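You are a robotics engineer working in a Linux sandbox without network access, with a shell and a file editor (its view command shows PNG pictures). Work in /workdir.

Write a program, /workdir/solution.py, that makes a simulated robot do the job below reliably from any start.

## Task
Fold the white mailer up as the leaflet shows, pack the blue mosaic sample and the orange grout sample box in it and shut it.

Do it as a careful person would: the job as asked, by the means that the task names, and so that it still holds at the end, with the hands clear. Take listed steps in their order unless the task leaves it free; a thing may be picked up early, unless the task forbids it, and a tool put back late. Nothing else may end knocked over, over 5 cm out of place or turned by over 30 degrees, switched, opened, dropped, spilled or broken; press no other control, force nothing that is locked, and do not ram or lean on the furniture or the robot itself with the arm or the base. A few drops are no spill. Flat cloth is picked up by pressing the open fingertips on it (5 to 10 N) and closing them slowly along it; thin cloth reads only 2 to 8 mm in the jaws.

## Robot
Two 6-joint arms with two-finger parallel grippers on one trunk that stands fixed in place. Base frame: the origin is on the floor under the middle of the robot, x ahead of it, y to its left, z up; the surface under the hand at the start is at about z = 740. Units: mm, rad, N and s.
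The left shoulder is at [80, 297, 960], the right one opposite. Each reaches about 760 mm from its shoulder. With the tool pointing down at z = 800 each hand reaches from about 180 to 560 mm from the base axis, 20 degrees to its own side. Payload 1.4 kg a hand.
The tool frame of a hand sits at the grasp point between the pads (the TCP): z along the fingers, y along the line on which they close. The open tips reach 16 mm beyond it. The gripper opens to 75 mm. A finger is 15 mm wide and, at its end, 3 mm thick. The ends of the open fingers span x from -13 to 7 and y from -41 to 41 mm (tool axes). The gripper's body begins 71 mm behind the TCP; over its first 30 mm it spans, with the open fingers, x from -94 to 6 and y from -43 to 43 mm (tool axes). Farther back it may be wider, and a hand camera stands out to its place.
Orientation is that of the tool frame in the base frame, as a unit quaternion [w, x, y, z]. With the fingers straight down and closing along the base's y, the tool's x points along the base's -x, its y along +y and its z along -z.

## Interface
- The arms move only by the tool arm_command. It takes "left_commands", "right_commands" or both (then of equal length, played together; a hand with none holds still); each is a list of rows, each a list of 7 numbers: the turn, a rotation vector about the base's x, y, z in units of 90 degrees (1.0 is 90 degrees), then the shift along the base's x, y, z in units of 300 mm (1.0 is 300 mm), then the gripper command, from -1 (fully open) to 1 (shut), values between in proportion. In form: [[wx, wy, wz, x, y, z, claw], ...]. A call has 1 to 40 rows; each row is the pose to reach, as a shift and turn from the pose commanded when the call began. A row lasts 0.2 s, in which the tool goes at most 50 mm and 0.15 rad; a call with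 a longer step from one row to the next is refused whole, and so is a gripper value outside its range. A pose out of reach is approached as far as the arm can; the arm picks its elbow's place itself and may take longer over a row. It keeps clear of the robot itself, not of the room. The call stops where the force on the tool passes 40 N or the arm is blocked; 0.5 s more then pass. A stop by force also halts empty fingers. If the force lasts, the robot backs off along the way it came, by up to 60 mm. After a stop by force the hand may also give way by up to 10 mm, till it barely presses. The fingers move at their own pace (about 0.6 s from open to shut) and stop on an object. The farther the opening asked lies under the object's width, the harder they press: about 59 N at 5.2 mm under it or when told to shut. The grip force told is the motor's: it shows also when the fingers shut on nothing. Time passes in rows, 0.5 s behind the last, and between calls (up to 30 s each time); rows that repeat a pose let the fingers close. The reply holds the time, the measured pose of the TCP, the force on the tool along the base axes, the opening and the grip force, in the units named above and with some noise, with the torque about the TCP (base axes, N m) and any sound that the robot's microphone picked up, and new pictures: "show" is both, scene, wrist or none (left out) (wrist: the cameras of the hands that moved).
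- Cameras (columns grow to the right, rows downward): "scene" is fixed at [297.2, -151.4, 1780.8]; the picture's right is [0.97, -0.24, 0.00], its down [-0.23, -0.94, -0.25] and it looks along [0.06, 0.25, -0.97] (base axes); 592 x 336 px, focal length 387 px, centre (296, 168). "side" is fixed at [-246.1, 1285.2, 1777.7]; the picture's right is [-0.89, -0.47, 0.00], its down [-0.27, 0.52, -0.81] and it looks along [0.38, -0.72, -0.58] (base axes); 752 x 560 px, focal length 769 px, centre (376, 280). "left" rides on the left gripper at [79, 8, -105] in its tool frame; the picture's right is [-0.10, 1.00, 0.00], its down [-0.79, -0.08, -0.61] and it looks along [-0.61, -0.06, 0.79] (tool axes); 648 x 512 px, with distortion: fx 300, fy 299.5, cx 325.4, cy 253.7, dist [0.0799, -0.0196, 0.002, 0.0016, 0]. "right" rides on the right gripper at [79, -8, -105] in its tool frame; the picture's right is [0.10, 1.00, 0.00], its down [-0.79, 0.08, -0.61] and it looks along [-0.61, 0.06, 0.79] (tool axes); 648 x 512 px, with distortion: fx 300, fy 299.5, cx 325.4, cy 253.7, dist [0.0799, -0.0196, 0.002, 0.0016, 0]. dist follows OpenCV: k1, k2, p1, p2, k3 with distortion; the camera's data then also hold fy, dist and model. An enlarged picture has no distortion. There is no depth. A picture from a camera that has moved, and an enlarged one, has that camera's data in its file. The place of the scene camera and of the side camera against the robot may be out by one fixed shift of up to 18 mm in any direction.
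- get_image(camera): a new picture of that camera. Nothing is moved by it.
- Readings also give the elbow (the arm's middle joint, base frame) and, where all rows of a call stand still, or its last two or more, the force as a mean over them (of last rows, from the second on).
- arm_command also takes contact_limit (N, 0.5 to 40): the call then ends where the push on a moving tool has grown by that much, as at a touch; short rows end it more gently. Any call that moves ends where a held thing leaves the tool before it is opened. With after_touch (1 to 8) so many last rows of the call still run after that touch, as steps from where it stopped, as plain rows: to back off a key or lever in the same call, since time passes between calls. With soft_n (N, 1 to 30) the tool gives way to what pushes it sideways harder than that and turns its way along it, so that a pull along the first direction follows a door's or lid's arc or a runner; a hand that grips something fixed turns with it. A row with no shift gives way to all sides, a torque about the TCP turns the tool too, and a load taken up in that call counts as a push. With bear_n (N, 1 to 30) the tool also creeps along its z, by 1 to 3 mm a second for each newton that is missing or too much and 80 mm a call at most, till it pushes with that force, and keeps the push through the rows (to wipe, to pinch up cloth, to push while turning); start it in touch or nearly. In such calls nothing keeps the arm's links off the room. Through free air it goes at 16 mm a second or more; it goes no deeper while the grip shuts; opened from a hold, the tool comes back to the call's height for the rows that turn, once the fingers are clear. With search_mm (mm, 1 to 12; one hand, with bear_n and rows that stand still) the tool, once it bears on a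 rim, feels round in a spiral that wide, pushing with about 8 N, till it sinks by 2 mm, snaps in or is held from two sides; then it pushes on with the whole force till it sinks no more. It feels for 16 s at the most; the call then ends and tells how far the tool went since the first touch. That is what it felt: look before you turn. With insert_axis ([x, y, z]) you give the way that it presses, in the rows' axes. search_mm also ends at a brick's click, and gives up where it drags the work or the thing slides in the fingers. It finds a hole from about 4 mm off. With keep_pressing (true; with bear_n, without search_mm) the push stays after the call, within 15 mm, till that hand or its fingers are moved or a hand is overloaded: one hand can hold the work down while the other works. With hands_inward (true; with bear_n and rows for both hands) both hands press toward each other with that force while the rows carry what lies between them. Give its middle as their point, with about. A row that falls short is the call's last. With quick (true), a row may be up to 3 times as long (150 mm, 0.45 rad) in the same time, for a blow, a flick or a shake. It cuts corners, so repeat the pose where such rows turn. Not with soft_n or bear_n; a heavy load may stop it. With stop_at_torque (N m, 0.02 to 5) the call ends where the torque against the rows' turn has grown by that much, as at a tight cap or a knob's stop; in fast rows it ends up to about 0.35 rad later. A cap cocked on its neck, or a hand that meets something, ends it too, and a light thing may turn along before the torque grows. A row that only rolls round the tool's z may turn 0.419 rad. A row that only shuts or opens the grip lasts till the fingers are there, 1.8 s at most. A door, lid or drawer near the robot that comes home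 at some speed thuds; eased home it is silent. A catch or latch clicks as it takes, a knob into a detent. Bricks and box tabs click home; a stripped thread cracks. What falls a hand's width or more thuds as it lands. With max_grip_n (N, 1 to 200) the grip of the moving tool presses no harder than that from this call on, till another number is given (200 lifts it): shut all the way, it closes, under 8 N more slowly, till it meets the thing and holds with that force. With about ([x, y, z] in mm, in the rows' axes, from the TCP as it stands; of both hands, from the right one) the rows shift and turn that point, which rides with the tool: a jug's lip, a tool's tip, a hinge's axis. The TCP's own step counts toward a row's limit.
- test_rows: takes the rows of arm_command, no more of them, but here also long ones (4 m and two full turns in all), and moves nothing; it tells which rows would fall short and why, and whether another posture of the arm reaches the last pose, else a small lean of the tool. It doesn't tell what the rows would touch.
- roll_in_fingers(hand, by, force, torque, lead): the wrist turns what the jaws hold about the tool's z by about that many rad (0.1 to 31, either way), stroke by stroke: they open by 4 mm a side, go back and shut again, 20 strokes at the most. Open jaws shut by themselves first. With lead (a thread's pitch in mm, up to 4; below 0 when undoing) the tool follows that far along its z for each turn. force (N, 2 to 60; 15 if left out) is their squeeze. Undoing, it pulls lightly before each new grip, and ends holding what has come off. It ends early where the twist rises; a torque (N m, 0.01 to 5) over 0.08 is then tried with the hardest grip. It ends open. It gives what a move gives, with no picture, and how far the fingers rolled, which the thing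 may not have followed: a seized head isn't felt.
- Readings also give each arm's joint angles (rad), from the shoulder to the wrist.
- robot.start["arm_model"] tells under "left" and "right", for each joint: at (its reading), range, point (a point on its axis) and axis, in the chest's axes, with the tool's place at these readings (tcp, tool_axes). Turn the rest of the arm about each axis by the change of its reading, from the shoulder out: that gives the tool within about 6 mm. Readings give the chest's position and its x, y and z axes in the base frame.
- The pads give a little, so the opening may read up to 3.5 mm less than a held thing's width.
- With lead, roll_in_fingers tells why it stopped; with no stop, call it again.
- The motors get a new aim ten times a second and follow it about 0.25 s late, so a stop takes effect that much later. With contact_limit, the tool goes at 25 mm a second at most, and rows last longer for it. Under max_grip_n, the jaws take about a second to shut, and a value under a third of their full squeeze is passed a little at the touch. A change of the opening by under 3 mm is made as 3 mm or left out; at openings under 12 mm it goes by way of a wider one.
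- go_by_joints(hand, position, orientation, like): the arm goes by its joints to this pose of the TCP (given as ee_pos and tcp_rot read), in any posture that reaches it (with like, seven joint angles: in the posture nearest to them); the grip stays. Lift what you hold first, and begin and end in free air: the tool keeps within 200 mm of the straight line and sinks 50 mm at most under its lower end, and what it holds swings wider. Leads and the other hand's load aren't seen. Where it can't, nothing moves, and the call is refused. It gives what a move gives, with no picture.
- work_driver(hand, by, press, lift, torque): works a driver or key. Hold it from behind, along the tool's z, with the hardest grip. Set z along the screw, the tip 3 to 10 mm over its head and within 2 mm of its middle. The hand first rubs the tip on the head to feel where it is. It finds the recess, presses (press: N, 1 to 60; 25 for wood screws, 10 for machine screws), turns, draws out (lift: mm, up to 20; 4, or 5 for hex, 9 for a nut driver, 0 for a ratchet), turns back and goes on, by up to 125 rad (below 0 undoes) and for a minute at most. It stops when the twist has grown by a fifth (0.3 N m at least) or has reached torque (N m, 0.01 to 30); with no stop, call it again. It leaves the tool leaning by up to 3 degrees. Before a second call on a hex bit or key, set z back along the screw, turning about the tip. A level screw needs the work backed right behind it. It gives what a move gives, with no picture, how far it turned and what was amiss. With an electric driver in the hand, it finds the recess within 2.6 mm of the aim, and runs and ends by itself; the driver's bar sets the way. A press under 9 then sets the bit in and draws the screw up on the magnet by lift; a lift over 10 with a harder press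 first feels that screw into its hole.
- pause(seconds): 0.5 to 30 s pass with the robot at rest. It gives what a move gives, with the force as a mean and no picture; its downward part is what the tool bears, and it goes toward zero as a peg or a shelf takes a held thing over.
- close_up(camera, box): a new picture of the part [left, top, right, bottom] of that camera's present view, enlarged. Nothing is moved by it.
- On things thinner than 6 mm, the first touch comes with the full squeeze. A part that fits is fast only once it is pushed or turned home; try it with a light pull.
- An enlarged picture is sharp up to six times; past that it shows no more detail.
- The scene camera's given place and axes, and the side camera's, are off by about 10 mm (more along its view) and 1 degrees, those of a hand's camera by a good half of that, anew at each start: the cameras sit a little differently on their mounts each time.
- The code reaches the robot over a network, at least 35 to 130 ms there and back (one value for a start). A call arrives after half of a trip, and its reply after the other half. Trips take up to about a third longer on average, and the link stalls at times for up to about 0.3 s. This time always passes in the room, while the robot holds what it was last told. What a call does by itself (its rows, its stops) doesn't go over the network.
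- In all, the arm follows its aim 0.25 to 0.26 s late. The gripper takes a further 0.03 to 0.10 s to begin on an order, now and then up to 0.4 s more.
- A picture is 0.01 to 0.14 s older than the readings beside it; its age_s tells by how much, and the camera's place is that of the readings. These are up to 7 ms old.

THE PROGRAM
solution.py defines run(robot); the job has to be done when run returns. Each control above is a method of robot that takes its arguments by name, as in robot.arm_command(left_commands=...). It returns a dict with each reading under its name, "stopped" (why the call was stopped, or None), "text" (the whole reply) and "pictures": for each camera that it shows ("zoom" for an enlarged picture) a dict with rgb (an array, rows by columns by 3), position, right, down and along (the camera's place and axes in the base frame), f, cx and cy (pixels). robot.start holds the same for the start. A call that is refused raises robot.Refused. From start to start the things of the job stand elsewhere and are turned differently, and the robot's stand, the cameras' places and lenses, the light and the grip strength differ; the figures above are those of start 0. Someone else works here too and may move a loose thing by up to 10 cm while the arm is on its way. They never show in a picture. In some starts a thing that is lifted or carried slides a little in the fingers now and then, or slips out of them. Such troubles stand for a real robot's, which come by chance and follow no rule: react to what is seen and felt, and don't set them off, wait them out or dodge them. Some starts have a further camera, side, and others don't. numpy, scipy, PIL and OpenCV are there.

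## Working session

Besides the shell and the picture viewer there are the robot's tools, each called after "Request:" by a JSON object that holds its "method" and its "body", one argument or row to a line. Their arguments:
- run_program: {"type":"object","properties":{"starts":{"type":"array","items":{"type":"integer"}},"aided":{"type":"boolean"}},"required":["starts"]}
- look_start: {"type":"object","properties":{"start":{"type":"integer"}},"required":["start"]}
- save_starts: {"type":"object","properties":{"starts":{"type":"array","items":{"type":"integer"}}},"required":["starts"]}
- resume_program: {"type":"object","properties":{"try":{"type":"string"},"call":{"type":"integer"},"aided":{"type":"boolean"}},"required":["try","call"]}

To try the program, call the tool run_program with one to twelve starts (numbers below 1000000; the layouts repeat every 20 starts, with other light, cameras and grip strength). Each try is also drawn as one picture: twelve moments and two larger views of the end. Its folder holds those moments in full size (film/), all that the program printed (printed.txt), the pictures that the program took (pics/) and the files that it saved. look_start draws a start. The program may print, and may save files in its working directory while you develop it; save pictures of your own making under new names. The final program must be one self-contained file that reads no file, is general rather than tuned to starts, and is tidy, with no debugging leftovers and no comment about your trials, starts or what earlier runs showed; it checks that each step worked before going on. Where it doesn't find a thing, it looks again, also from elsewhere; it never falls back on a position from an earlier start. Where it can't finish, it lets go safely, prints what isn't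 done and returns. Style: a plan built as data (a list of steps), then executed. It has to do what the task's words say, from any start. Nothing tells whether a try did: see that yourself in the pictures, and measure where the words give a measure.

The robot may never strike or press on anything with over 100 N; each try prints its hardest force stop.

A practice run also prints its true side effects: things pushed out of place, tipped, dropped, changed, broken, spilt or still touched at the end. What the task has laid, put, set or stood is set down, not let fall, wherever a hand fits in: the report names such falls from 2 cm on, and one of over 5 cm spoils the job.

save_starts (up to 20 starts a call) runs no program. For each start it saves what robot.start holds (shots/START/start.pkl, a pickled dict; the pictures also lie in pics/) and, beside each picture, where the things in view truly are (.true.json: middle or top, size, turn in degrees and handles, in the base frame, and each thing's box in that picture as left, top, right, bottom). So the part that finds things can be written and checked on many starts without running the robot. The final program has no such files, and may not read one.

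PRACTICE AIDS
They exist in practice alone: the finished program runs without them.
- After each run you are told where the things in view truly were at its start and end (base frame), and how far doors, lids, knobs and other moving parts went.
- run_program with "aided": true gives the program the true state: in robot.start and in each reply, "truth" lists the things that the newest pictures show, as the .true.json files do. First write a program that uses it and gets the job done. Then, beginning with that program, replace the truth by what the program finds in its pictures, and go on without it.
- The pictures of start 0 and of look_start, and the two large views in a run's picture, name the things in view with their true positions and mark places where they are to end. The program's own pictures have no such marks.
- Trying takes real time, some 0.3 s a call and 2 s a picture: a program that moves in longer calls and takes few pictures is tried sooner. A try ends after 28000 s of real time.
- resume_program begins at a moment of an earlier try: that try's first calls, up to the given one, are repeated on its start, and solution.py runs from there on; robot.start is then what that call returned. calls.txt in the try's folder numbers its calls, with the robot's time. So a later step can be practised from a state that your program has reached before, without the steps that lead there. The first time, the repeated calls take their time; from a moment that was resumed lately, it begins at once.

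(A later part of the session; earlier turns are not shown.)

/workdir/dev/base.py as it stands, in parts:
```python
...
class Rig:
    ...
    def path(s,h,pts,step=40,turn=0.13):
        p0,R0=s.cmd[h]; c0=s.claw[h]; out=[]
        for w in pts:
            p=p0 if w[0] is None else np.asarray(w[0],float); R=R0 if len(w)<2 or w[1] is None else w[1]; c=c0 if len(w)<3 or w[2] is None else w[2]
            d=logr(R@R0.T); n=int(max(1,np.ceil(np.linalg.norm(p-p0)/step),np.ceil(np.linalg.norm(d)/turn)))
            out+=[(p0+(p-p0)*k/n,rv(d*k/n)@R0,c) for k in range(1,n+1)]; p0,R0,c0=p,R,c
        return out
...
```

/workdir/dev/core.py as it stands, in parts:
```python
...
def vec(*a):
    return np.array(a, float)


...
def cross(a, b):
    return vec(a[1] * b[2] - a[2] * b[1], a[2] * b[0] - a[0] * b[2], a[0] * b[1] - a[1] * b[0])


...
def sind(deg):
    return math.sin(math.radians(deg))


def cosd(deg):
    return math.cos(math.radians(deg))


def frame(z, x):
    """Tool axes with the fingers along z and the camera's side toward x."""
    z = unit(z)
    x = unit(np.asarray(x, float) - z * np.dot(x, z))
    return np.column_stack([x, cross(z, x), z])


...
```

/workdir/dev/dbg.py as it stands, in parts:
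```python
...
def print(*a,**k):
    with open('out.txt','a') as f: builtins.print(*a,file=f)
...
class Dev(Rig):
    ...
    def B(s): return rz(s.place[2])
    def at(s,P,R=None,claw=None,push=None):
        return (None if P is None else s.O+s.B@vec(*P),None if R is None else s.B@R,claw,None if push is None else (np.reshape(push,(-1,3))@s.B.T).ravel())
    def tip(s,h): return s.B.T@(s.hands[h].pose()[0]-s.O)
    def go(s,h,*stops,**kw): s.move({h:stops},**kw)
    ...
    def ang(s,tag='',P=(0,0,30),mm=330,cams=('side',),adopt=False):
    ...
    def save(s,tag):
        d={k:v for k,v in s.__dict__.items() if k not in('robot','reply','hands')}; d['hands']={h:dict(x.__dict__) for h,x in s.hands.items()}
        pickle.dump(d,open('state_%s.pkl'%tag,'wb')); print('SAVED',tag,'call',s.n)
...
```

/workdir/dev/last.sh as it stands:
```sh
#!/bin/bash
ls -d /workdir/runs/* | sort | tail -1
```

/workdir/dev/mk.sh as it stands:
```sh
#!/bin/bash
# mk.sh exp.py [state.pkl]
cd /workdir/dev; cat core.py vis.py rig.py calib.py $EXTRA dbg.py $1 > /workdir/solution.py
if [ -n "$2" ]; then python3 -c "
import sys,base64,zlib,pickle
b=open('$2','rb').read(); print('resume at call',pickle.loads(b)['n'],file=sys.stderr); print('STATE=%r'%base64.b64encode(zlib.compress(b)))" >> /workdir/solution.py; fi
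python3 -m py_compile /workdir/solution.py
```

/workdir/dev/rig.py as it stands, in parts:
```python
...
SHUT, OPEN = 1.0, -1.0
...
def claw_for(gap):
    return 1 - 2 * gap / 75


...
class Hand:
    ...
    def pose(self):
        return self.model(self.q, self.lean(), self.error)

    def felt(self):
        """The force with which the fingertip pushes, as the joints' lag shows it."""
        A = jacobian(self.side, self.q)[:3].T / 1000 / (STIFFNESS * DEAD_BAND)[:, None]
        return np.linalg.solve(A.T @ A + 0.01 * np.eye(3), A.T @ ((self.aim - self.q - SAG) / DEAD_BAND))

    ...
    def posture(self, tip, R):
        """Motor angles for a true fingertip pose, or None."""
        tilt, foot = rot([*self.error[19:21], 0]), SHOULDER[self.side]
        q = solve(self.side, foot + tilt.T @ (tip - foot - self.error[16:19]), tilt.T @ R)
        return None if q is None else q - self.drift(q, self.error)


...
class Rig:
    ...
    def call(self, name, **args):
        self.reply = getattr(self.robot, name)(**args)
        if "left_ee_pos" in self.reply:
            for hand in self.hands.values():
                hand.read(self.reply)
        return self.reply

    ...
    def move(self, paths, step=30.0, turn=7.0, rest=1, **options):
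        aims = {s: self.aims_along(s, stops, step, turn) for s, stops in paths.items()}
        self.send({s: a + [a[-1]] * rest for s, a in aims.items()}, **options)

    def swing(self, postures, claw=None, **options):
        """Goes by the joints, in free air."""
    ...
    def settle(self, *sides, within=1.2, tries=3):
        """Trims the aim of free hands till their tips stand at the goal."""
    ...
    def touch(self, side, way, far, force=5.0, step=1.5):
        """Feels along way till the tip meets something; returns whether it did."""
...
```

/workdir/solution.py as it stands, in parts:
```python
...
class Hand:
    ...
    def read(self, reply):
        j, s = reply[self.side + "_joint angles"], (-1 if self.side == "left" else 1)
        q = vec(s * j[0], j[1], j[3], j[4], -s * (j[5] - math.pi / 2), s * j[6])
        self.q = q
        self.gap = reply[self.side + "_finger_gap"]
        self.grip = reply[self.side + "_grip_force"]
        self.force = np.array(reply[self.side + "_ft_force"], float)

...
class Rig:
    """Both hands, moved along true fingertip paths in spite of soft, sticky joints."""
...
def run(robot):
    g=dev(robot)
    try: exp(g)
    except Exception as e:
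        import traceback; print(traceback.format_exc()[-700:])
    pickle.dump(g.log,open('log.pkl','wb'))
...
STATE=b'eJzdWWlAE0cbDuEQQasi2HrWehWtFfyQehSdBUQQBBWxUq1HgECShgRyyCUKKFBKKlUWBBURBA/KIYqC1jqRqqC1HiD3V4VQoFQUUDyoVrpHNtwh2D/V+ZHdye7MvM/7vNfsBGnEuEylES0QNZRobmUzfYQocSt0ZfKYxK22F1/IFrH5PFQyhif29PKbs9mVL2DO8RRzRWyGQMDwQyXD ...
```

```bash
cd /workdir; cat $(dev/last.sh)/out.txt; ls $(dev/last.sh)/pics/*left.png
```

```text
33 0 outer [-129.2   48.4    0.8] inner [-54.6  48.4   3.9] tilt 2.4 gap 74.6 grip 0.1 F [ -1.8  -0.4 -13. ]
34 close outer [-126.6   48.1    1. ] inner [-57.5  48.2   3.9] tilt 2.4 gap 69.1 grip 4.1 F [ -1.2  -0.2 -13.1]
35 no1.5 outer [-127.3   47.9    1. ] inner [-58.2  47.8   3.7] tilt 2.3 gap 69.1 grip 4.7 F [ -1.8  -0.8 -11. ]
36 no0 outer [-127.9   47.8    1.1] inner [-58.9  47.7   3.7] tilt 2.2 gap 69.1 grip 4.6 F [ -1.8  -0.1 -13.8]
37 no-1.5 outer [-127.9   48.8    1.2] inner [-58.9  48.9   3.7] tilt 2.1 gap 69.1 grip 4.2 F [ -2.3  -0.5 -13. ]
38 no-3 outer [-128.5   48.4    1.2] inner [-59.4  48.4   3.6] tilt 2.0 gap 69.1 grip 4.3 F [ -3.   -0.9 -11.6]
39  box (array([0., 0., 0.]), 742.0, 0) 
41 a0 outer [-127.5   48.6    3.7] inner [-61.6  48.6   3.2] tilt -0.4 gap 65.9 grip 13.1 F [ -2.7  -0.1 -18. ]
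42  box (array([ 1., -1.,  0.]), 742.0, 0) FW=3
43 a-3 outer [-126.4   48.3    6.5] inner [-63.8  48.4   3. ] tilt -3.2 gap 62.7 grip 5.2 F [ -2.9  -0.  -17.7]
44  box (array([ 2., -1.,  0.]), 742.0, 0) FW=5
45 a-6 outer [-125.5   48.1   10. ] inner [-63.2  48.    3.1] tilt -6.3 gap 62.7 grip 4.8 F [ -2.9   0.  -18. ]
46  box (array([ 2., -1.,  0.]), 742.0, 0) FW=8
47 a-10 outer [-113.1   48.6   11.7] inner [-64.5  48.7   3.4] tilt -9.7 gap 49.3 grip 0.0 F [ -3.   -0.6 -15.1]
48  box (array([ 0., -1.,  0.]), 742.0, 0) 
SAVED b call 49
51  box (array([ 0., -1.,  0.]), 742.0, 0) 
/workdir/runs/014_start3/pics/047_left.png
/workdir/runs/014_start3/pics/056_left.png
/workdir/runs/014_start3/pics/066_left.png
```

```bash
cd /workdir/dev
cat > e8.py <<'EOF'
DN=vec(0,0,-1)
def exp(g):
    Y=65; x=g.hands['left']; A=5
    RR=frame([-0.3,0.6,-1],[-0.3,-1,0])
    def RL(a): return frame([sind(a),0,-cosd(a)],[0,1,0])
    def mid(P,a,gap=75): return vec(*P)+vec(cosd(a),0,sind(a))*gap/2   # P outer tip
    def W(F,a=A): F=vec(*F); return np.r_[F,cross(-vec(cosd(a),0,sind(a))*37.5,F)]
    def outer():
        y=g.B.T@x.pose()[1][:,1]; y*=np.sign(y[0]); return g.tip('left')-y*x.gap/2,np.degrees(y[2])
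    def rep(t): print(g.n,t,'outer',outer()[0],'tilt %.1f'%outer()[1],'F',g.B.T@x.felt())
    g.swing({'left':x.posture(*g.at([-93,Y,80],RL(A))[:2]),'right':g.hands['right'].posture(*g.at([30,-90,100],RR)[:2])},OPEN)
    g.move({'left':[g.at(mid([-130,Y,8],A),RL(A))],'right':[g.at([30,-75,12],RR,SHUT)]})
    g.settle('left','right')
    g.go('right',g.at([30,-75,3],RR,push=[-3,0,-22]),step=3); g.rep('right')
    print(g.touch('left',DN,20,3)); rep('touch'); z=outer()[0][2]
    g.save('a')
    for F in ([0,0,-5],[4,0,-5],[7,0,-5],[8,0,-4],[8,0,-1]):
        g.go('left',g.at(mid([-127,Y,z],A),RL(A),push=W(F)),rest=2); rep(str(F))
    g.call('get_image',camera='left'); g.ang(); x0=outer()[0][0]; g.save('b')
    if x0>-122: return
    r=-64-x0
    for aa in ([3],[6],[10],[15],[20],[25,30],[35,40],[45,50],[55,60]):
        g.go('left',*[g.at(mid([-64-r*cosd(a),Y,z+r*sind(a)],A),push=W([7*cosd(a)+sind(a),0,cosd(a)-7*sind(a)])) for a in aa],step=3); rep('arc%d'%aa[-1]); g.ang()
        if g.now.get('FW',9)<1 and aa[0]>3: break
    g.save('c')
    g.go('left',g.at(g.tip('left')+[0,0,20],push=[0,0,0])); g.ang(); g.call('pause',seconds=10); g.ang()
EOF
./mk.sh e8.py ../runs/007_start3/state_cal.pkl
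```

```text
resume at call 20
```

Request:
{"method": "resume_program", "body": {
  "try": "007_start3",
  "call": 20,
  "aided": true
}}

```text
start 3: the program ran to its end; ended at 66 s after 0 calls; force stops 0; side effects: none; picture: runs/015_start3/film.png
truly, at the start (base frame, mm): white mailer middle [397.0, 145.0, 741.0], turned -91.0 degrees; blue mosaic sample middle [439.0, -185.0, 760.0], turned -83.0 degrees; white mailer inside top [401.0, 145.0, 743.0], turned -91.0 degrees; orange grout sample box middle [528.0, -176.0, 761.0], turned -88.0 degrees; white mailer front wall middle [302.0, 147.0, 741.0], turned to 0.0 degrees (shut 90.0, open 0.0); white mailer left front ear middle [305.0, 275.0, 741.0], turned to -0.0 degrees (shut 90.0, open 0.0); white mailer left outer wall middle [400.0, 280.0, 741.0], turned to 0.0 degrees (shut 90.0, open 0.0); white mailer left wall top middle [400.0, 314.0, 741.0], turned to 0.0 degrees (shut 90.0, open 0.0); white mailer back wall middle [493.0, 143.0, 741.0], turned to -0.0 degrees (shut 90.0, open 0.0); white mailer left back ear middle [494.0, 271.0, 741.0], turned to 0.0 degrees (shut 90.0, open 0.0); white mailer right front ear middle [300.0, 18.0, 741.0], turned to -0.0 degrees (shut 90.0, open 0.0); white mailer left inner wall middle [401.0, 349.0, 741.0], turned to 0.0 degrees (shut 90.0, open 0.0); white mailer right outer wall middle [394.0, 10.0, 741.0], turned to 0.0 degrees (shut 90.0, open 0.0); blue work shorts middle [514.0, -368.0, 772.0], its own corners (two of the hem, then the upper outer ends) [[554.0, -320.0, 741.0], [444.0, -340.0, 741.0], [427.0, -317.0, 766.0], [557.0, -277.0, 745.0]], the middle of its top edge [429.0, -360.0, 785.0], 20% lying open; white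 mailer right wall top middle [393.0, -25.0, 741.0], turned to 0.0 degrees (shut 90.0, open 0.0); white mailer right back ear middle [489.0, 14.0, 741.0], turned to 0.0 degrees (shut 90.0, open 0.0)
truly, at the end (base frame, mm): white mailer middle [397.0, 145.0, 741.0], turned -91.0 degrees; blue mosaic sample middle [439.0, -185.0, 760.0], turned -83.0 degrees; white mailer inside top [401.0, 145.0, 743.0], turned -91.0 degrees; orange grout sample box middle [528.0, -176.0, 761.0], turned -88.0 degrees; white mailer left inner wall middle [401.0, 349.0, 741.0], turned to 0.0 degrees (shut 90.0, open 0.0); white mailer left wall top middle [400.0, 314.0, 741.0], turned to 0.0 degrees (shut 90.0, open 0.0); white mailer left front ear middle [305.0, 275.0, 741.0], turned to -0.0 degrees (shut 90.0, open 0.0); white mailer left outer wall middle [400.0, 280.0, 741.0], turned to 0.0 degrees (shut 90.0, open 0.0); blue work shorts middle [514.0, -368.0, 772.0], its own corners (two of the hem, then the upper outer ends) [[554.0, -320.0, 741.0], [444.0, -340.0, 741.0], [427.0, -317.0, 766.0], [557.0, -277.0, 745.0]], the middle of its top edge [429.0, -360.0, 785.0], 20% lying open; white mailer left back ear middle [494.0, 271.0, 741.0], turned to 0.0 degrees (shut 90.0, open 0.0); white mailer front wall middle [302.0, 147.0, 741.0], turned to 0.0 degrees (shut 90.0, open 0.0)
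truly, parts that move: white mailer front wall turns from 90 (shut) to 0 (open) degrees: 0 at the start, 0 to 0 on the way, 0 at the end; white mailer left front ear turns from 90 (shut) to 0 (open) degrees: -0 at the start, -0 to -0 on the way, -0 at the end; white mailer left outer wall turns from 90 (shut) to 0 (open) degrees: 0 at the start, 0 to 0 on the way, 0 at the end; white mailer left wall top turns from 90 (shut) to 0 (open) degrees: 0 at the start, 0 to 0 on the way, 0 at the end; white mailer back wall turns from 90 (shut) to 0 (open) degrees: -0 at the start, -0 to -0 on the way, -0 at the end; white mailer left back ear turns from 90 (shut) to 0 (open) degrees: 0 at the start, 0 to 0 on the way, 0 at the end; white mailer right front ear turns from 90 (shut) to 0 (open) degrees: -0 at the start, -0 to -0 on the way, -0 at the end; white mailer left inner wall turns from 90 (shut) to 0 (open) degrees: 0 at the start, 0 to 0 on the way, 0 at the end
```

```bash
cd /workdir; cat $(dev/last.sh)/out.txt; ls $(dev/last.sh)/pics/*left.png
```

```text
Traceback (most recent call last):
  File "solution.py", line 560, in run
    try: exp(g)
         ~~~^^^
  File "solution.py", line 574, in exp
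    g.swing({'left':x.posture(*g.at([-93,Y,80],RL(A))[:2]),'right':g.hands['right'].posture(*g.at([30,-90,100],RR)[:2])},OPEN)
    ~~~~~~~^^^^^^^^^^^^^^^^^^^^^^^^^^^^^^^^^^^^^^^^^^^^^^^^^^^^^^^^^^^^^^^^^^^^^^^^^^^^^^^^^^^^^^^^^^^^^^^^^^^^^^^^^^^^^^^^^^^
  File "solution.py", line 321, in swing
    hand.way = np.clip((q - hand.q) / 0.0015, -1, 1)
                        ~~^~~~~~~~
TypeError: unsupported operand type(s) for -: 'NoneType' and 'float'
ls: cannot access '/workdir/runs/015_start3/pics/*left.png': No such file or directory
```

```bash
cd /workdir/dev; cat > dry.py <<'EOF'
# dry run of solution.py (with STATE) on an ideal robot: catches reach errors and bugs
import sys,os,importlib.util,numpy as np,time
os.makedirs('/tmp/dry',exist_ok=True); os.chdir('/tmp/dry')
if os.path.exists('out.txt'): os.remove('out.txt')
sp=importlib.util.spec_from_file_location('solution','/workdir/solution.py'); S=importlib.util.module_from_spec(sp); sp.loader.exec_module(S)
class Fake:
    start={}
    def __getattr__(s,n): return lambda **k: {'text':'','stopped':None,'pictures':{}}
def send(g,aims,**o):
    g.n+=1
    for s,a in aims.items():
        h=g.hands[s]; h.aim,h.claw=a[-1]; h.gap=37.5*(1-h.claw); h.q=h.posture(*h.goal); h.aim=h.q.copy(); h.grip=5
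def touch(g,side,way,far,*a,**k):
    h=g.hands[side]; g.move({side:[(h.goal[0]+way*min(far,6),None)]}); return True
S.Rig.send=send; S.Rig.touch=touch; S.MOCK=True
t=time.time(); S.run(Fake()); o=open('out.txt').read() if os.path.exists('out.txt') else ''
print(o if len(sys.argv)>1 else o[-400:] if ('Error' in o or 'Trouble' in o) else 'dry ok %.1fs'%(time.time()-t))
EOF
sed -i 's/RR=frame(\[-0.3,0.6,-1\],\[-0.3,-1,0\])/RR=frame([0,0.6,-1],[-0.3,-1,0])/; s/\[30,-90,100\]/[10,-90,80]/; s/\[30,-75,/[10,-75,/g' e8.py; ./mk.sh e8.py ../runs/007_start3/state_cal.pkl; python3 dry.py
```

```text
dry ok 0.1sresume at call 20
```

Request:
{"method": "resume_program", "body": {
  "try": "007_start3",
  "call": 20,
  "aided": true
}}

```text
start 3: the program ran to its end; ended at 87 s after 18 calls; force stops 0; side effects: sample mailer is still touched; sample mailer front is still touched; picture: runs/016_start3/film.png
truly, at the start (base frame, mm): white mailer middle [397.0, 145.0, 741.0], turned -91.0 degrees; blue mosaic sample middle [439.0, -185.0, 760.0], turned -83.0 degrees; white mailer inside top [401.0, 145.0, 743.0], turned -91.0 degrees; orange grout sample box middle [528.0, -176.0, 761.0], turned -88.0 degrees; white mailer front wall middle [302.0, 147.0, 741.0], turned to 0.0 degrees (shut 90.0, open 0.0); white mailer left front ear middle [305.0, 275.0, 741.0], turned to -0.0 degrees (shut 90.0, open 0.0); white mailer left outer wall middle [400.0, 280.0, 741.0], turned to 0.0 degrees (shut 90.0, open 0.0); white mailer left wall top middle [400.0, 314.0, 741.0], turned to 0.0 degrees (shut 90.0, open 0.0); white mailer back wall middle [493.0, 143.0, 741.0], turned to -0.0 degrees (shut 90.0, open 0.0); white mailer left back ear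 middle [494.0, 271.0, 741.0], turned to 0.0 degrees (shut 90.0, open 0.0); white mailer right front ear middle [300.0, 18.0, 741.0], turned to -0.0 degrees (shut 90.0, open 0.0); white mailer left inner wall middle [401.0, 349.0, 741.0], turned to 0.0 degrees (shut 90.0, open 0.0); white mailer right outer wall middle [394.0, 10.0, 741.0], turned to 0.0 degrees (shut 90.0, open 0.0); blue work shorts middle [514.0, -368.0, 772.0], its own corners (two of the hem, then the upper outer ends) [[554.0, -320.0, 741.0], [444.0, -340.0, 741.0], [427.0, -317.0, 766.0], [557.0, -277.0, 745.0]], the middle of its top edge [429.0, -360.0, 785.0], 20% lying open; white mailer right wall top middle [393.0, -25.0, 741.0], turned to 0.0 degrees (shut 90.0, open 0.0); white mailer right back ear middle [489.0, 14.0, 741.0], turned to 0.0 degrees (shut 90.0, open 0.0)
truly, at the end (base frame, mm): white mailer middle [399.0, 145.0, 741.0], turned -92.0 degrees; blue mosaic sample middle [439.0, -185.0, 760.0], turned -83.0 degrees; white mailer inside top [403.0, 145.0, 743.0], turned -92.0 degrees; orange grout sample box middle [528.0, -176.0, 761.0], turned -88.0 degrees; white mailer right outer wall middle [394.0, 10.0, 742.0], turned to 0.0 degrees (shut 90.0, open 0.0); white mailer front wall middle [304.0, 149.0, 742.0], turned to 0.0 degrees (shut 90.0, open 0.0); white mailer left front ear middle [310.0, 277.0, 742.0], turned to 0.0 degrees (shut 90.0, open 0.0); white mailer right wall top middle [392.0, -25.0, 742.0], turned to -0.0 degrees (shut 90.0, open 0.0); white mailer right back ear middle [488.0, 12.0, 742.0], turned to 0.0 degrees (shut 90.0, open 0.0); white mailer right front ear middle [300.0, 20.0, 742.0], turned to 0.0 degrees (shut 90.0, open 0.0); white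 mailer left outer wall middle [405.0, 280.0, 742.0], turned to -0.0 degrees (shut 90.0, open 0.0); white mailer right inner wall middle [391.0, -59.0, 742.0], turned to -0.0 degrees (shut 90.0, open 0.0); white mailer back wall middle [495.0, 141.0, 741.0], turned to 0.0 degrees (shut 90.0, open 0.0); white mailer left wall top middle [406.0, 315.0, 742.0], turned to -0.0 degrees (shut 90.0, open 0.0); white mailer left inner wall middle [408.0, 349.0, 742.0], turned to -0.0 degrees (shut 90.0, open 0.0); white mailer right lid wing middle [585.0, 22.0, 742.0], turned to 0.0 degrees (shut 90.0, open 0.0)
truly, parts that move: white mailer front wall turns from 90 (shut) to 0 (open) degrees: 0 at the start, 0 to 0 on the way, 0 at the end; white mailer left front ear turns from 90 (shut) to 0 (open) degrees: -0 at the start, -0 to -0 on the way, 0 at the end; white mailer left outer wall turns from 90 (shut) to 0 (open) degrees: 0 at the start, 0 to 0 on the way, -0 at the end; white mailer left wall top turns from 90 (shut) to 0 (open) degrees: 0 at the start, 0 to 0 on the way, -0 at the end; white mailer back wall turns from 90 (shut) to 0 (open) degrees: -0 at the start, -0 to -0 on the way, 0 at the end; white mailer left back ear turns from 90 (shut) to 0 (open) degrees: 0 at the start, 0 to 0 on the way, 0 at the end; white mailer right front ear turns from 90 (shut) to 0 (open) degrees: -0 at the start, -0 to -0 on the way, 0 at the end; white mailer left inner wall turns from 90 (shut) to 0 (open) degrees: 0 at the start, 0 to 0 on the way, -0 at the end
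```

```bash
cd /workdir; cat $(dev/last.sh)/out.txt; ls $(dev/last.sh)/pics/*left.png
```

```text
26  r tip [  2.2 -84.7   1.2] err [-7.8 -9.7 -1.8] rot [-2.3  1.   0.1] F [ -2.5   1.2 -22.8] gap 0.0
True
31 touch outer [-128.4   63.3    1.5] tilt 5.4 F [ 0.6  1.3 -6.5]
SAVED a call 31
32 [0, 0, -5] outer [-127.7   63.9    1.6] tilt 5.2 F [ 1.2  1.4 -7. ]
33 [4, 0, -5] outer [-126.6   63.9    1.4] tilt 5.4 F [ 4.9  1.1 -6.3]
34 [7, 0, -5] outer [-124.6   63.9    1.6] tilt 5.6 F [ 7.4  0.4 -6.5]
35 [8, 0, -4] outer [-119.7   65.8    2.1] tilt 6.7 F [ 6.9 -1.  -3. ]
36 [8, 0, -1] outer [-119.8   66.1    2.2] tilt 6.6 F [ 6.1 -1.4  0.3]
38  box (array([ 2.,  0., -1.]), 741.0, 0) 
SAVED b call 38
/workdir/runs/016_start3/pics/051_left.png
```

```bash
cd /workdir/dev; cat > e9.py <<'EOF'
DN=vec(0,0,-1)
def exp(g):
    Y=65; x=g.hands['left']; A=5
    def RL(a): return frame([sind(a),0,-cosd(a)],[0,1,0])
    def mid(P,a,gap=75): return vec(*P)+vec(cosd(a),0,sind(a))*gap/2   # P outer tip
    def W(F,a=A): F=vec(*F); return np.r_[F,cross(-vec(cosd(a),0,sind(a))*37.5,F)]
    def outer():
        y=g.B.T@x.pose()[1][:,1]; y*=np.sign(y[0]); return g.tip('left')-y*x.gap/2,np.degrees(y[2])
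    def rep(t): print(g.n,t,'outer',outer()[0],'tilt %.1f'%outer()[1],'F',g.B.T@x.felt())
    x0,_,z=outer()[0]; r=63; c=x0+63
    for aa in ([3],[6],[10],[15],[20],[25,30],[35,40],[45,50],[55,60]):
        g.go('left',*[g.at(mid([c-r*cosd(a),Y,z+r*sind(a)],A),push=W([5*cosd(a)+sind(a),0,cosd(a)-5*sind(a)])) for a in aa],step=3); rep('arc%d'%aa[-1]); g.ang()
        if g.now.get('FW',9)<1 and aa[0]>3: break
    g.call('get_image',camera='left');g.save('c')
    g.go('left',g.at(g.tip('left')+[0,0,20],push=[0,0,0])); g.ang(); g.call('pause',seconds=10); g.ang()
EOF
./mk.sh e9.py ../runs/016_start3/state_b.pkl; python3 dry.py; cd ..;  python3 -c "
from PIL import Image
Image.open('runs/016_start3/pics/051_left.png').crop((170,130,470,330)).resize((900,600),Image.LANCZOS).save('/tmp/m.png')"
```

```text
dry ok 0.0sresume at call 38
```

View /tmp/m.png

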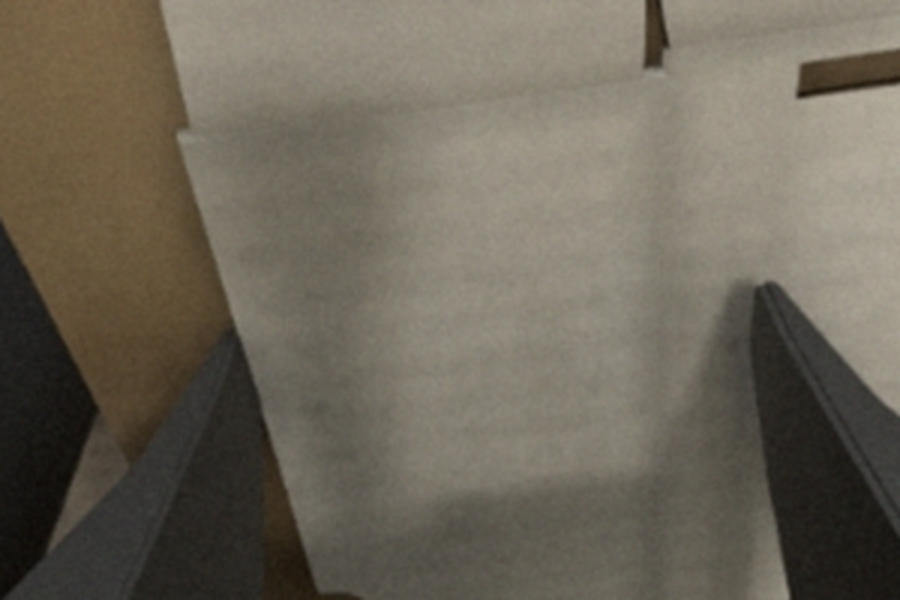

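Request:
{"method": "resume_program", "body": {
  "try": "016_start3",
  "call": 38,
  "aided": true
}}

```text
start 3: the program ran to its end; ended at 102 s after 9 calls; force stops 0; side effects: sample mailer is still touched; picture: runs/017_start3/film.png
truly, at the start (base frame, mm): white mailer middle [397.0, 145.0, 741.0], turned -91.0 degrees; blue mosaic sample middle [439.0, -185.0, 760.0], turned -83.0 degrees; white mailer inside top [401.0, 145.0, 743.0], turned -91.0 degrees; orange grout sample box middle [528.0, -176.0, 761.0], turned -88.0 degrees; white mailer front wall middle [302.0, 147.0, 741.0], turned to 0.0 degrees (shut 90.0, open 0.0); white mailer left front ear middle [305.0, 275.0, 741.0], turned to -0.0 degrees (shut 90.0, open 0.0); white mailer left outer wall middle [400.0, 280.0, 741.0], turned to 0.0 degrees (shut 90.0, open 0.0); white mailer left wall top middle [400.0, 314.0, 741.0], turned to 0.0 degrees (shut 90.0, open 0.0); white mailer back wall middle [493.0, 143.0, 741.0], turned to -0.0 degrees (shut 90.0, open 0.0); white mailer left back ear middle [494.0, 271.0, 741.0], turned to 0.0 degrees (shut 90.0, open 0.0); white mailer right front ear middle [300.0, 18.0, 741.0], turned to -0.0 degrees (shut 90.0, open 0.0); white mailer left inner wall middle [401.0, 349.0, 741.0], turned to 0.0 degrees (shut 90.0, open 0.0); white mailer right outer wall middle [394.0, 10.0, 741.0], turned to 0.0 degrees (shut 90.0, open 0.0); blue work shorts middle [514.0, -368.0, 772.0], its own corners (two of the hem, then the upper outer ends) [[554.0, -320.0, 741.0], [444.0, -340.0, 741.0], [427.0, -317.0, 766.0], [557.0, -277.0, 745.0]], the middle of its top edge [429.0, -360.0, 785.0], 20% lying open; white mailer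 right wall top middle [393.0, -25.0, 741.0], turned to 0.0 degrees (shut 90.0, open 0.0); white mailer right back ear middle [489.0, 14.0, 741.0], turned to 0.0 degrees (shut 90.0, open 0.0)
truly, at the end (base frame, mm): white mailer middle [402.0, 145.0, 741.0], turned -94.0 degrees; blue mosaic sample middle [439.0, -185.0, 760.0], turned -83.0 degrees; white mailer inside top [406.0, 145.0, 743.0], turned -94.0 degrees; orange grout sample box middle [528.0, -176.0, 761.0], turned -88.0 degrees; white mailer right outer wall middle [393.0, 11.0, 742.0], turned to 0.0 degrees (shut 90.0, open 0.0); white mailer front wall middle [307.0, 151.0, 742.0], turned to 0.5 degrees (shut 90.0, open 0.0); white mailer right wall top middle [391.0, -24.0, 742.0], turned to -0.0 degrees (shut 90.0, open 0.0); white mailer left front ear middle [316.0, 280.0, 742.0], turned to 0.0 degrees (shut 90.0, open 0.0); white mailer right back ear middle [488.0, 11.0, 742.0], turned to 0.0 degrees (shut 90.0, open 0.0); white mailer right front ear middle [300.0, 23.0, 742.0], turned to 0.0 degrees (shut 90.0, open 0.0); white mailer right inner wall middle [389.0, -58.0, 742.0], turned to -0.0 degrees (shut 90.0, open 0.0); white mailer left outer wall middle [410.0, 280.0, 742.0], turned to 0.0 degrees (shut 90.0, open 0.0); white mailer back wall middle [497.0, 139.0, 741.0], turned to 0.0 degrees (shut 90.0, open 0.0); white mailer left wall top middle [412.0, 315.0, 742.0], turned to -0.0 degrees (shut 90.0, open 0.0); white mailer left inner wall middle [415.0, 349.0, 742.0], turned to -0.0 degrees (shut 90.0, open 0.0); white mailer right lid wing middle [585.0, 18.0, 742.0], turned to 0.0 degrees (shut 90.0, open 0.0)
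truly, parts that move: white mailer front wall turns from 90 (shut) to 0 (open) degrees: 0 at the start, 0 to 2.5 on the way, 0.5 at the end; white mailer left front ear turns from 90 (shut) to 0 (open) degrees: -0 at the start, -0 to -0 on the way, 0 at the end; white mailer left outer wall turns from 90 (shut) to 0 (open) degrees: 0 at the start, 0 to 0 on the way, 0 at the end; white mailer left wall top turns from 90 (shut) to 0 (open) degrees: 0 at the start, 0 to 0 on the way, -0 at the end; white mailer back wall turns from 90 (shut) to 0 (open) degrees: -0 at the start, -0 to -0 on the way, 0 at the end; white mailer left back ear turns from 90 (shut) to 0 (open) degrees: 0 at the start, 0 to 0 on the way, 0 at the end; white mailer right front ear turns from 90 (shut) to 0 (open) degrees: -0 at the start, -0 to -0 on the way, 0 at the end; white mailer left inner wall turns from 90 (shut) to 0 (open) degrees: 0 at the start, 0 to 0 on the way, -0 at the end
```

```bash
cd /workdir; cat $(dev/last.sh)/out.txt; ls $(dev/last.sh)/pics/*left.png
```

```text
39 arc3 outer [-117.9   68.9    4.4] tilt 5.5 F [ 3.8 -0.7  0.4]
40  box (array([ 4.,  0., -2.]), 741.0, 0) FW=2
41 arc6 outer [-110.    65.2    9.7] tilt 7.1 F [ 2.1 -1.8  5.3]
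42  box (array([ 5.,  0., -3.]), 741.0, 0) 
SAVED c call 43
45  box (array([ 5.,  0., -3.]), 741.0, 0) 
47  box (array([ 5.,  0., -3.]), 741.0, 0) 
/workdir/runs/017_start3/pics/059_left.png
```

```bash
cd /workdir/dev; cat > e8.py <<'EOF'
DN=vec(0,0,-1)
def exp(g):
    Y=-30; x=g.hands['left']; A=5
    RR=frame([0.0,0.55,-1],[0.,-1,0])
    def RL(a): return frame([sind(a),0,-cosd(a)],[0,1,0])
    def mid(P,a,gap=75): return vec(*P)+vec(cosd(a),0,sind(a))*gap/2   # P outer tip
    def W(F,a=A): F=vec(*F); return np.r_[F,cross(-vec(cosd(a),0,sind(a))*37.5,F)]
    def outer():
        y=g.B.T@x.pose()[1][:,1]; y*=np.sign(y[0]); return g.tip('left')-y*x.gap/2,np.degrees(y[2])
    def rep(t): print(g.n,t,'outer',outer()[0],'tilt %.1f'%outer()[1],'F',g.B.T@x.felt())
    g.swing({'left':x.posture(*g.at([-93,Y,80],RL(A))[:2]),'right':g.hands['right'].posture(*g.at([50,-90,80],RR)[:2])},OPEN)
    g.move({'left':[g.at(mid([-130,Y,8],A),RL(A))],'right':[g.at([55,Y,12],RR,SHUT)]})
    g.settle('left','right')
    g.go('right',g.at([55,Y,4],RR,push=[0,0,-8]),step=3); g.go('right',g.at(None,push=[0,0,-22])); g.rep('right')
    print(g.touch('left',DN,20,3)); rep('touch'); z=outer()[0][2]
    g.save('a')
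    for F in ([0,0,-5],[5,0,-5],[9,0,-5],[10,0,-3],[10,0,-1]):
        g.go('left',g.at(mid([-127,Y,z],A),RL(A),push=W(F)),rest=2); rep(str(F))
    g.call('get_image',camera='left'); g.ang(); x0=outer()[0][0]; g.save('b')
    x0,_,z=outer()[0]; r=63; c=x0+63
    for aa in ([3],[6],[10],[15],[20],[25,30],[35,40],[45,50],[55,60]):
        g.go('left',*[g.at(mid([c-r*cosd(a),Y,z+r*sind(a)],A),push=W([9*cosd(a)+sind(a),0,cosd(a)-9*sind(a)])) for a in aa],step=3); rep('arc%d'%aa[-1]); g.ang()
        if g.now.get('FW',9)<1 and aa[0]>3: break
    g.call('get_image',camera='left');g.save('c')
    g.go('left',g.at(g.tip('left')+[0,0,20],push=[0,0,0])); g.ang(); g.call('pause',seconds=10); g.ang()
EOF
./mk.sh e8.py ../runs/007_start3/state_cal.pkl; python3 dry.py
```

```text
dry ok 0.1sresume at call 20
```

Request:
{"method": "resume_program", "body": {
  "try": "007_start3",
  "call": 20,
  "aided": true
}}

```text
start 3: the program ran to its end; ended at 85 s after 14 calls; force stops 0; side effects: sample mailer is still touched; picture: runs/018_start3/film.png
truly, at the start (base frame, mm): white mailer middle [397.0, 145.0, 741.0], turned -91.0 degrees; blue mosaic sample middle [439.0, -185.0, 760.0], turned -83.0 degrees; white mailer inside top [401.0, 145.0, 743.0], turned -91.0 degrees; orange grout sample box middle [528.0, -176.0, 761.0], turned -88.0 degrees; white mailer front wall middle [302.0, 147.0, 741.0], turned to 0.0 degrees (shut 90.0, open 0.0); white mailer left front ear middle [305.0, 275.0, 741.0], turned to -0.0 degrees (shut 90.0, open 0.0); white mailer left outer wall middle [400.0, 280.0, 741.0], turned to 0.0 degrees (shut 90.0, open 0.0); white mailer left wall top middle [400.0, 314.0, 741.0], turned to 0.0 degrees (shut 90.0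, open 0.0); white mailer back wall middle [493.0, 143.0, 741.0], turned to -0.0 degrees (shut 90.0, open 0.0); white mailer left back ear middle [494.0, 271.0, 741.0], turned to 0.0 degrees (shut 90.0, open 0.0); white mailer right front ear middle [300.0, 18.0, 741.0], turned to -0.0 degrees (shut 90.0, open 0.0); white mailer left inner wall middle [401.0, 349.0, 741.0], turned to 0.0 degrees (shut 90.0, open 0.0); white mailer right outer wall middle [394.0, 10.0, 741.0], turned to 0.0 degrees (shut 90.0, open 0.0); blue work shorts middle [514.0, -368.0, 772.0], its own corners (two of the hem, then the upper outer ends) [[554.0, -320.0, 741.0], [444.0, -340.0, 741.0], [427.0, -317.0, 766.0], [557.0, -277.0, 745.0]], the middle of its top edge [429.0, -360.0, 785.0], 20% lying open; white mailer right wall top middle [393.0, -25.0, 741.0], turned to 0.0 degrees (shut 90.0, open 0.0); white mailer right back ear middle [489.0, 14.0, 741.0], turned to 0.0 degrees (shut 90.0, open 0.0)
truly, at the end (base frame, mm): white mailer middle [397.0, 145.0, 742.0], turned -91.0 degrees; blue mosaic sample middle [439.0, -185.0, 760.0], turned -83.0 degrees; white mailer inside top [401.0, 145.0, 743.0], turned -91.0 degrees; orange grout sample box middle [528.0, -176.0, 761.0], turned -88.0 degrees; white mailer front wall middle [302.0, 147.0, 742.0], turned to -0.0 degrees (shut 90.0, open 0.0); white mailer back wall middle [493.0, 143.0, 741.0], turned to 0.0 degrees (shut 90.0, open 0.0); white mailer right back ear middle [489.0, 14.0, 741.0], turned to 0.0 degrees (shut 90.0, open 0.0); white mailer right front ear middle [300.0, 18.0, 742.0], turned to -0.0 degrees (shut 90.0, open 0.0); white mailer right outer wall middle [394.0, 10.0, 742.0], turned to 0.0 degrees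 (shut 90.0, open 0.0); white mailer lid middle [586.0, 141.0, 741.0], turned to -0.0 degrees (shut 90.0, open 0.0); white mailer right wall top middle [393.0, -25.0, 742.0], turned to -0.0 degrees (shut 90.0, open 0.0); white mailer right lid wing middle [585.0, 25.0, 741.0], turned to 0.0 degrees (shut 90.0, open 0.0); white mailer left front ear middle [305.0, 275.0, 742.0], turned to -0.0 degrees (shut 90.0, open 0.0); white mailer left back ear middle [494.0, 271.0, 741.0], turned to 0.0 degrees (shut 90.0, open 0.0); white mailer right inner wall middle [393.0, -59.0, 742.0], turned to -0.0 degrees (shut 90.0, open 0.0); white mailer left outer wall middle [400.0, 280.0, 742.0], turned to 0.0 degrees (shut 90.0, open 0.0)
truly, parts that move: white mailer front wall turns from 90 (shut) to 0 (open) degrees: 0 at the start, 0 to 0 on the way, -0 at the end; white mailer left front ear turns from 90 (shut) to 0 (open) degrees: -0 at the start, -0 to -0 on the way, -0 at the end; white mailer left outer wall turns from 90 (shut) to 0 (open) degrees: 0 at the start, 0 to 0 on the way, 0 at the end; white mailer left wall top turns from 90 (shut) to 0 (open) degrees: 0 at the start, 0 to 0 on the way, 0 at the end; white mailer back wall turns from 90 (shut) to 0 (open) degrees: -0 at the start, -0 to -0 on the way, 0 at the end; white mailer left back ear turns from 90 (shut) to 0 (open) degrees: 0 at the start, 0 to 0 on the way, 0 at the end; white mailer right front ear turns from 90 (shut) to 0 (open) degrees: -0 at the start, -0 to -0 on the way, -0 at the end; white mailer left inner wall turns from 90 (shut) to 0 (open) degrees: 0 at the start, 0 to 0 on the way, 0 at the end
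```

```bash
cd /workdir; cat $(dev/last.sh)/out.txt; ls $(dev/last.sh)/pics/*left.png
```

```text
27  r tip [ 52.1 -35.9   1.6] err [-2.9 -5.9 -2.4] rot [-1.7  0.4 -0.2] F [ -0.1   0.9 -21.1] gap 0.0
True
32 touch outer [-129.9  -28.9    1.8] tilt 5.1 F [ 0.5 -0.1 -3.4]
SAVED a call 32
33 [0, 0, -5] outer [-130.2  -28.6    1.1] tilt 4.5 F [ 0.5  0.4 -4.4]
TEXT 34 ['left hand out of reach, approached as far as the arm can: row 1 (row 1: the arm would meet the other arm; short by 3.0 mm and 0.017 rad)']
es: [0.794, 0.518, 0.0, 2.147, 0.408, 1.634, -0.827]
left_elbow: [165.8, 193.1, 1189.0]
left hand out of reach, approached as far as the arm can: row 1 (row 1: the arm would meet the other arm; short by 3.0 mm and 0.017 rad)
right_ee_pos: [453.2, 95.3, 754.9]
right_tcp_rot: [-0.154, 0.687, -0.682, -0.199]
right_ft_force: [-2.5, -3.4, 23.6]
right_torque: [0.07, -0.12, 0.0]
right_finger_gap: 0.0
right_grip_force: 40.9
right_joint angles: [0.719, 1.232, 0.0, 0.801, 0.81, 1.154, -0.794]
right_elbow: [262.1, -123.2, 1048.1]
left joints allow a turn about the tool's z of: [1.222, 0.0]
chest position: [-0.6, -0.3, 960.0]
chest axes: [[1.0, 0.0, 0.0005], [0.0, 1.0, 0.0001], [-0.0005, -0.0001, 1.0]]
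ls: cannot access '/workdir/runs/018_start3/pics/*left.png': No such file or directory
```

```bash
cd /workdir/dev
cat > e7.py <<'EOF'
DN=vec(0,0,-1)
def exp(g):
    Y=50; x=g.hands['left']
    def RL(a): return frame([sind(a),0,-cosd(a)],[0,1,0])
    def mid(P,a,gap): return vec(*P)-vec(cosd(a),0,sind(a))*gap/2   # P inner tip
    def W(ni,no,a=0,gap=75): return [0,0,-ni-no,0,(ni-no)*gap/2*cosd(a),0]
    def rep(t):
        y=g.B.T@x.pose()[1][:,1]; y*=np.sign(y[0]); print(g.n,t,'outer',g.tip('left')-y*x.gap/2,'inner',g.tip('left')+y*x.gap/2,'tilt %.1f'%np.degrees(y[2]),'gap',x.gap,'grip',x.grip,'F',g.B.T@x.felt(),g.reply['left_torque'])
    g.go('left',g.at(None,push=W(24,0)),rest=1); rep('0')
    g.go('left',g.at(None,claw=claw_for(66)),rest=3); rep('close')
    P=g.tip('left')+vec(cosd(2),0,sind(2))*x.gap/2; gap=x.gap
    for aa,c in (([0,-2,-4],66),([-6,-8,-10],63),([-13,-16],63),([-20,-24],60),([-28,-32],60),([-36,-40],57)):
        g.go('left',*[g.at(mid(P,a,gap),RL(a),claw_for(c),push=W(26,-2,a,gap)) for a in aa],turn=4); rep('a%d'%aa[-1])
        g.ang()
        if x.grip<1: break
    g.call('get_image',camera='left')
    g.save('b')
    g.go('left',g.at(None,claw=OPEN),rest=3); g.ang()
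EOF
./mk.sh e7.py ../runs/013_start3/state_a.pkl; python3 dry.py
```

```text
g.tip('left')-y*x.gap/2,'inner',g.tip('left')+y*x.gap/2,'tilt %.1f'%np.degrees(y[2]),'gap',x.gap,'grip',x.grip,'F',g.B.T@x.felt(),g.reply['left_torque'])
                                                                                                                                                                                                      ~~~~~~~^^^^^^^^^^^^^^^
KeyError: 'left_torque'

resume at call 33
```

Request:
{"method": "resume_program", "body": {
  "try": "013_start3",
  "call": 33,
  "aided": true
}}

```text
start 3: the program ran to its end; ended at 89 s after 9 calls; force stops 1, the hardest at 40 N; side effects: sample mailer is still touched; picture: runs/019_start3/film.png
truly, at the start (base frame, mm): white mailer middle [397.0, 145.0, 741.0], turned -91.0 degrees; blue mosaic sample middle [439.0, -185.0, 760.0], turned -83.0 degrees; white mailer inside top [401.0, 145.0, 743.0], turned -91.0 degrees; orange grout sample box middle [528.0, -176.0, 761.0], turned -88.0 degrees; white mailer front wall middle [302.0, 147.0, 741.0], turned to 0.0 degrees (shut 90.0, open 0.0); white mailer left front ear middle [305.0, 275.0, 741.0], turned to -0.0 degrees (shut 90.0, open 0.0); white mailer left outer wall middle [400.0, 280.0, 741.0], turned to 0.0 degrees (shut 90.0, open 0.0); white mailer left wall top middle [400.0, 314.0, 741.0], turned to 0.0 degrees (shut 90.0, open 0.0); white mailer back wall middle [493.0, 143.0, 741.0], turned to -0.0 degrees (shut 90.0, open 0.0); white mailer left back ear middle [494.0, 271.0, 741.0], turned to 0.0 degrees (shut 90.0, open 0.0); white mailer right front ear middle [300.0, 18.0, 741.0], turned to -0.0 degrees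 (shut 90.0, open 0.0); white mailer left inner wall middle [401.0, 349.0, 741.0], turned to 0.0 degrees (shut 90.0, open 0.0); white mailer right outer wall middle [394.0, 10.0, 741.0], turned to 0.0 degrees (shut 90.0, open 0.0); blue work shorts middle [514.0, -368.0, 772.0], its own corners (two of the hem, then the upper outer ends) [[554.0, -320.0, 741.0], [444.0, -340.0, 741.0], [427.0, -317.0, 766.0], [557.0, -277.0, 745.0]], the middle of its top edge [429.0, -360.0, 785.0], 20% lying open; white mailer right wall top middle [393.0, -25.0, 741.0], turned to 0.0 degrees (shut 90.0, open 0.0); white mailer right back ear middle [489.0, 14.0, 741.0], turned to 0.0 degrees (shut 90.0, open 0.0)
truly, at the end (base frame, mm): white mailer middle [400.0, 144.0, 742.0], turned -91.0 degrees; blue mosaic sample middle [439.0, -185.0, 760.0], turned -83.0 degrees; white mailer inside top [404.0, 144.0, 743.0], turned -91.0 degrees; orange grout sample box middle [528.0, -176.0, 761.0], turned -88.0 degrees; white mailer front wall middle [305.0, 146.0, 743.0], turned to 2.6 degrees (shut 90.0, open 0.0); white mailer left front ear middle [308.0, 274.0, 743.0], turned to 0.0 degrees (shut 90.0, open 0.0); white mailer left outer wall middle [403.0, 279.0, 742.0], turned to 0.1 degrees (shut 90.0, open 0.0); white mailer left wall top middle [403.0, 314.0, 742.0], turned to -0.0 degrees (shut 90.0, open 0.0); white mailer left inner wall middle [404.0, 348.0, 742.0], turned to -0.0 degrees (shut 90.0, open 0.0); white mailer right front ear middle [303.0, 17.0, 743.0], turned to 0.1 degrees (shut 90.0, open 0.0); white mailer back wall middle [496.0, 142.0, 742.0], turned to -0.1 degrees (shut 90.0, open 0.0); white mailer left back ear middle [497.0, 271.0, 742.0],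 turned to 0.0 degrees (shut 90.0, open 0.0); white mailer right outer wall middle [397.0, 9.0, 742.0], turned to 0.3 degrees (shut 90.0, open 0.0); white mailer right wall top middle [396.0, -26.0, 742.0], turned to -0.0 degrees (shut 90.0, open 0.0); white mailer right back ear middle [491.0, 13.0, 742.0], turned to 0.1 degrees (shut 90.0, open 0.0); white mailer right inner wall middle [396.0, -60.0, 742.0], turned to 0.0 degrees (shut 90.0, open 0.0)
truly, parts that move: white mailer front wall turns from 90 (shut) to 0 (open) degrees: 0 at the start, 0 to 18.9 on the way, 2.6 at the end; white mailer left front ear turns from 90 (shut) to 0 (open) degrees: -0 at the start, -0 to -0 on the way, 0 at the end; white mailer left outer wall turns from 90 (shut) to 0 (open) degrees: 0 at the start, 0 to 0.1 on the way, 0.1 at the end; white mailer left wall top turns from 90 (shut) to 0 (open) degrees: 0 at the start, 0 to 0 on the way, -0 at the end; white mailer back wall turns from 90 (shut) to 0 (open) degrees: -0 at the start, -0.1 to -0 on the way, -0.1 at the end; white mailer left back ear turns from 90 (shut) to 0 (open) degrees: 0 at the start, 0 to 0 on the way, 0 at the end; white mailer right front ear turns from 90 (shut) to 0 (open) degrees: -0 at the start, -0 to 0.1 on the way, 0.1 at the end; white mailer left inner wall turns from 90 (shut) to 0 (open) degrees: 0 at the start, 0 to 0 on the way, -0 at the end
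```

```bash
cd /workdir; cat $(dev/last.sh)/out.txt; ls $(dev/last.sh)/pics/*left.png
```

```text
34 0 outer [-130.4   48.1    0.7] inner [-55.9  47.8   3.1] tilt 1.8 gap 74.6 grip 0.0 F [ -3.1  -0.5 -19.5] [0.16, 0.14, -0.05]
35 close outer [-128.4   47.7    1. ] inner [-60.2  47.6   2.9] tilt 1.6 gap 68.2 grip 9.4 F [ -3.5  -1.3 -15.9] [-0.01, -0.58, -0.05]
36 a-4 outer [-127.8   47.8    6.8] inner [-60.2  47.7   2. ] tilt -4.1 gap 67.8 grip 8.4 F [ -4.2  -0.2 -25.1] [0.08, -1.03, -0.04]
37  box (array([ 1., -1.,  0.]), 741.0, 0) FW=7
38 a-10 outer [-124.3   47.1   13.2] inner [-60.9  47.    2.7] tilt -9.4 gap 64.2 grip 7.4 F [ -4.2  -0.2 -24.3] [0.06, -1.03, -0.01]
39  box (array([ 1., -1.,  0.]), 741.0, 0) FW=12
40 a-16 outer [-121.4   47.4   19.6] inner [-59.8  47.2   2.6] tilt -15.2 gap 63.8 grip 6.2 F [ -3.9  -0.5 -22.9] [-0.02, -0.9, -0.01]
41  box (array([ 1., -1.,  0.]), 741.0, 0) FW=19
TEXT 42 ['stops so far: 1, the hardest at 40 N', 'stopped in row 2 (left hand): the force on the tool passed its limit at 40 N (the readings are from after the stop); the commanded pose is now the measured one']
^^^^^^^^^^^^^^^^^^^^^^^^^^^^^^^^^^^^^^^^^^
  File "solution.py", line 507, in go
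    def go(s,h,*stops,**kw): s.move({h:stops},**kw)
                             ~~~~~~^^^^^^^^^^^^^^^^
  File "solution.py", line 314, in move
    self.send({s: a + [a[-1]] * rest for s, a in aims.items()}, **options)
    ~~~~~~~~~^^^^^^^^^^^^^^^^^^^^^^^^^^^^^^^^^^^^^^^^^^^^^^^^^^^^^^^^^^^^^
  File "solution.py", line 288, in send
    raise Trouble("the arm was stopped: " + str(reply["stopped"] or reply["text"]))
<run_path>.Trouble: the arm was stopped: stopped in row 2 (left hand): the force on the tool passed its limit at 40 N (the readings are from after the stop); the commanded pose is now the measured one

/workdir/runs/019_start3/pics/048_left.png
```

```bash
cd /workdir/dev
cat > e7.py <<'EOF'
DN=vec(0,0,-1)
def exp(g):
    Y=50; x=g.hands['left']
    def RL(a): return frame([sind(a),0,-cosd(a)],[0,1,0])
    def mid(P,a,gap): return vec(*P)-vec(cosd(a),0,sind(a))*gap/2   # P inner tip
    def W(ni,no,a=0,gap=75): return [0,0,-ni-no,0,(ni-no)*gap/2*cosd(a),0]
    def rep(t):
        y=g.B.T@x.pose()[1][:,1]; y*=np.sign(y[0]); print(g.n,t,'outer',g.tip('left')-y*x.gap/2,'inner',g.tip('left')+y*x.gap/2,'tilt %.1f'%np.degrees(y[2]),'gap',x.gap,'grip',x.grip,'F',g.B.T@x.felt(),x.force)
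    g.go('left',g.at(None,push=W(18,0)),rest=1); rep('0')
    g.go('left',g.at(None,claw=claw_for(66)),rest=3); rep('close')
    P=g.tip('left')+vec(cosd(2),0,sind(2))*x.gap/2; gap=x.gap
    for aa,c in (([0,-2,-4],66),([-6,-8,-10,-13,-16],63),([-19,-22,-25],60),([-28,-32],60),([-36,-40],57)):
        g.go('left',*[g.at(mid(P+[0,0,0.03*-a],a,x.gap),RL(a),claw_for(c),push=W(18,-2,a,gap)) for a in aa],turn=4); rep('a%d'%aa[-1])
        g.ang(); g.save('a%d'%-aa[-1])
        if x.grip<1: break
    g.call('get_image',camera='left')
    g.go('left',g.at(None,claw=OPEN),rest=3); g.ang(); g.call('pause',seconds=10); g.ang()
EOF
./mk.sh e7.py ../runs/013_start3/state_a.pkl; python3 dry.py
```

```text
dry ok 0.0sresume at call 33
```

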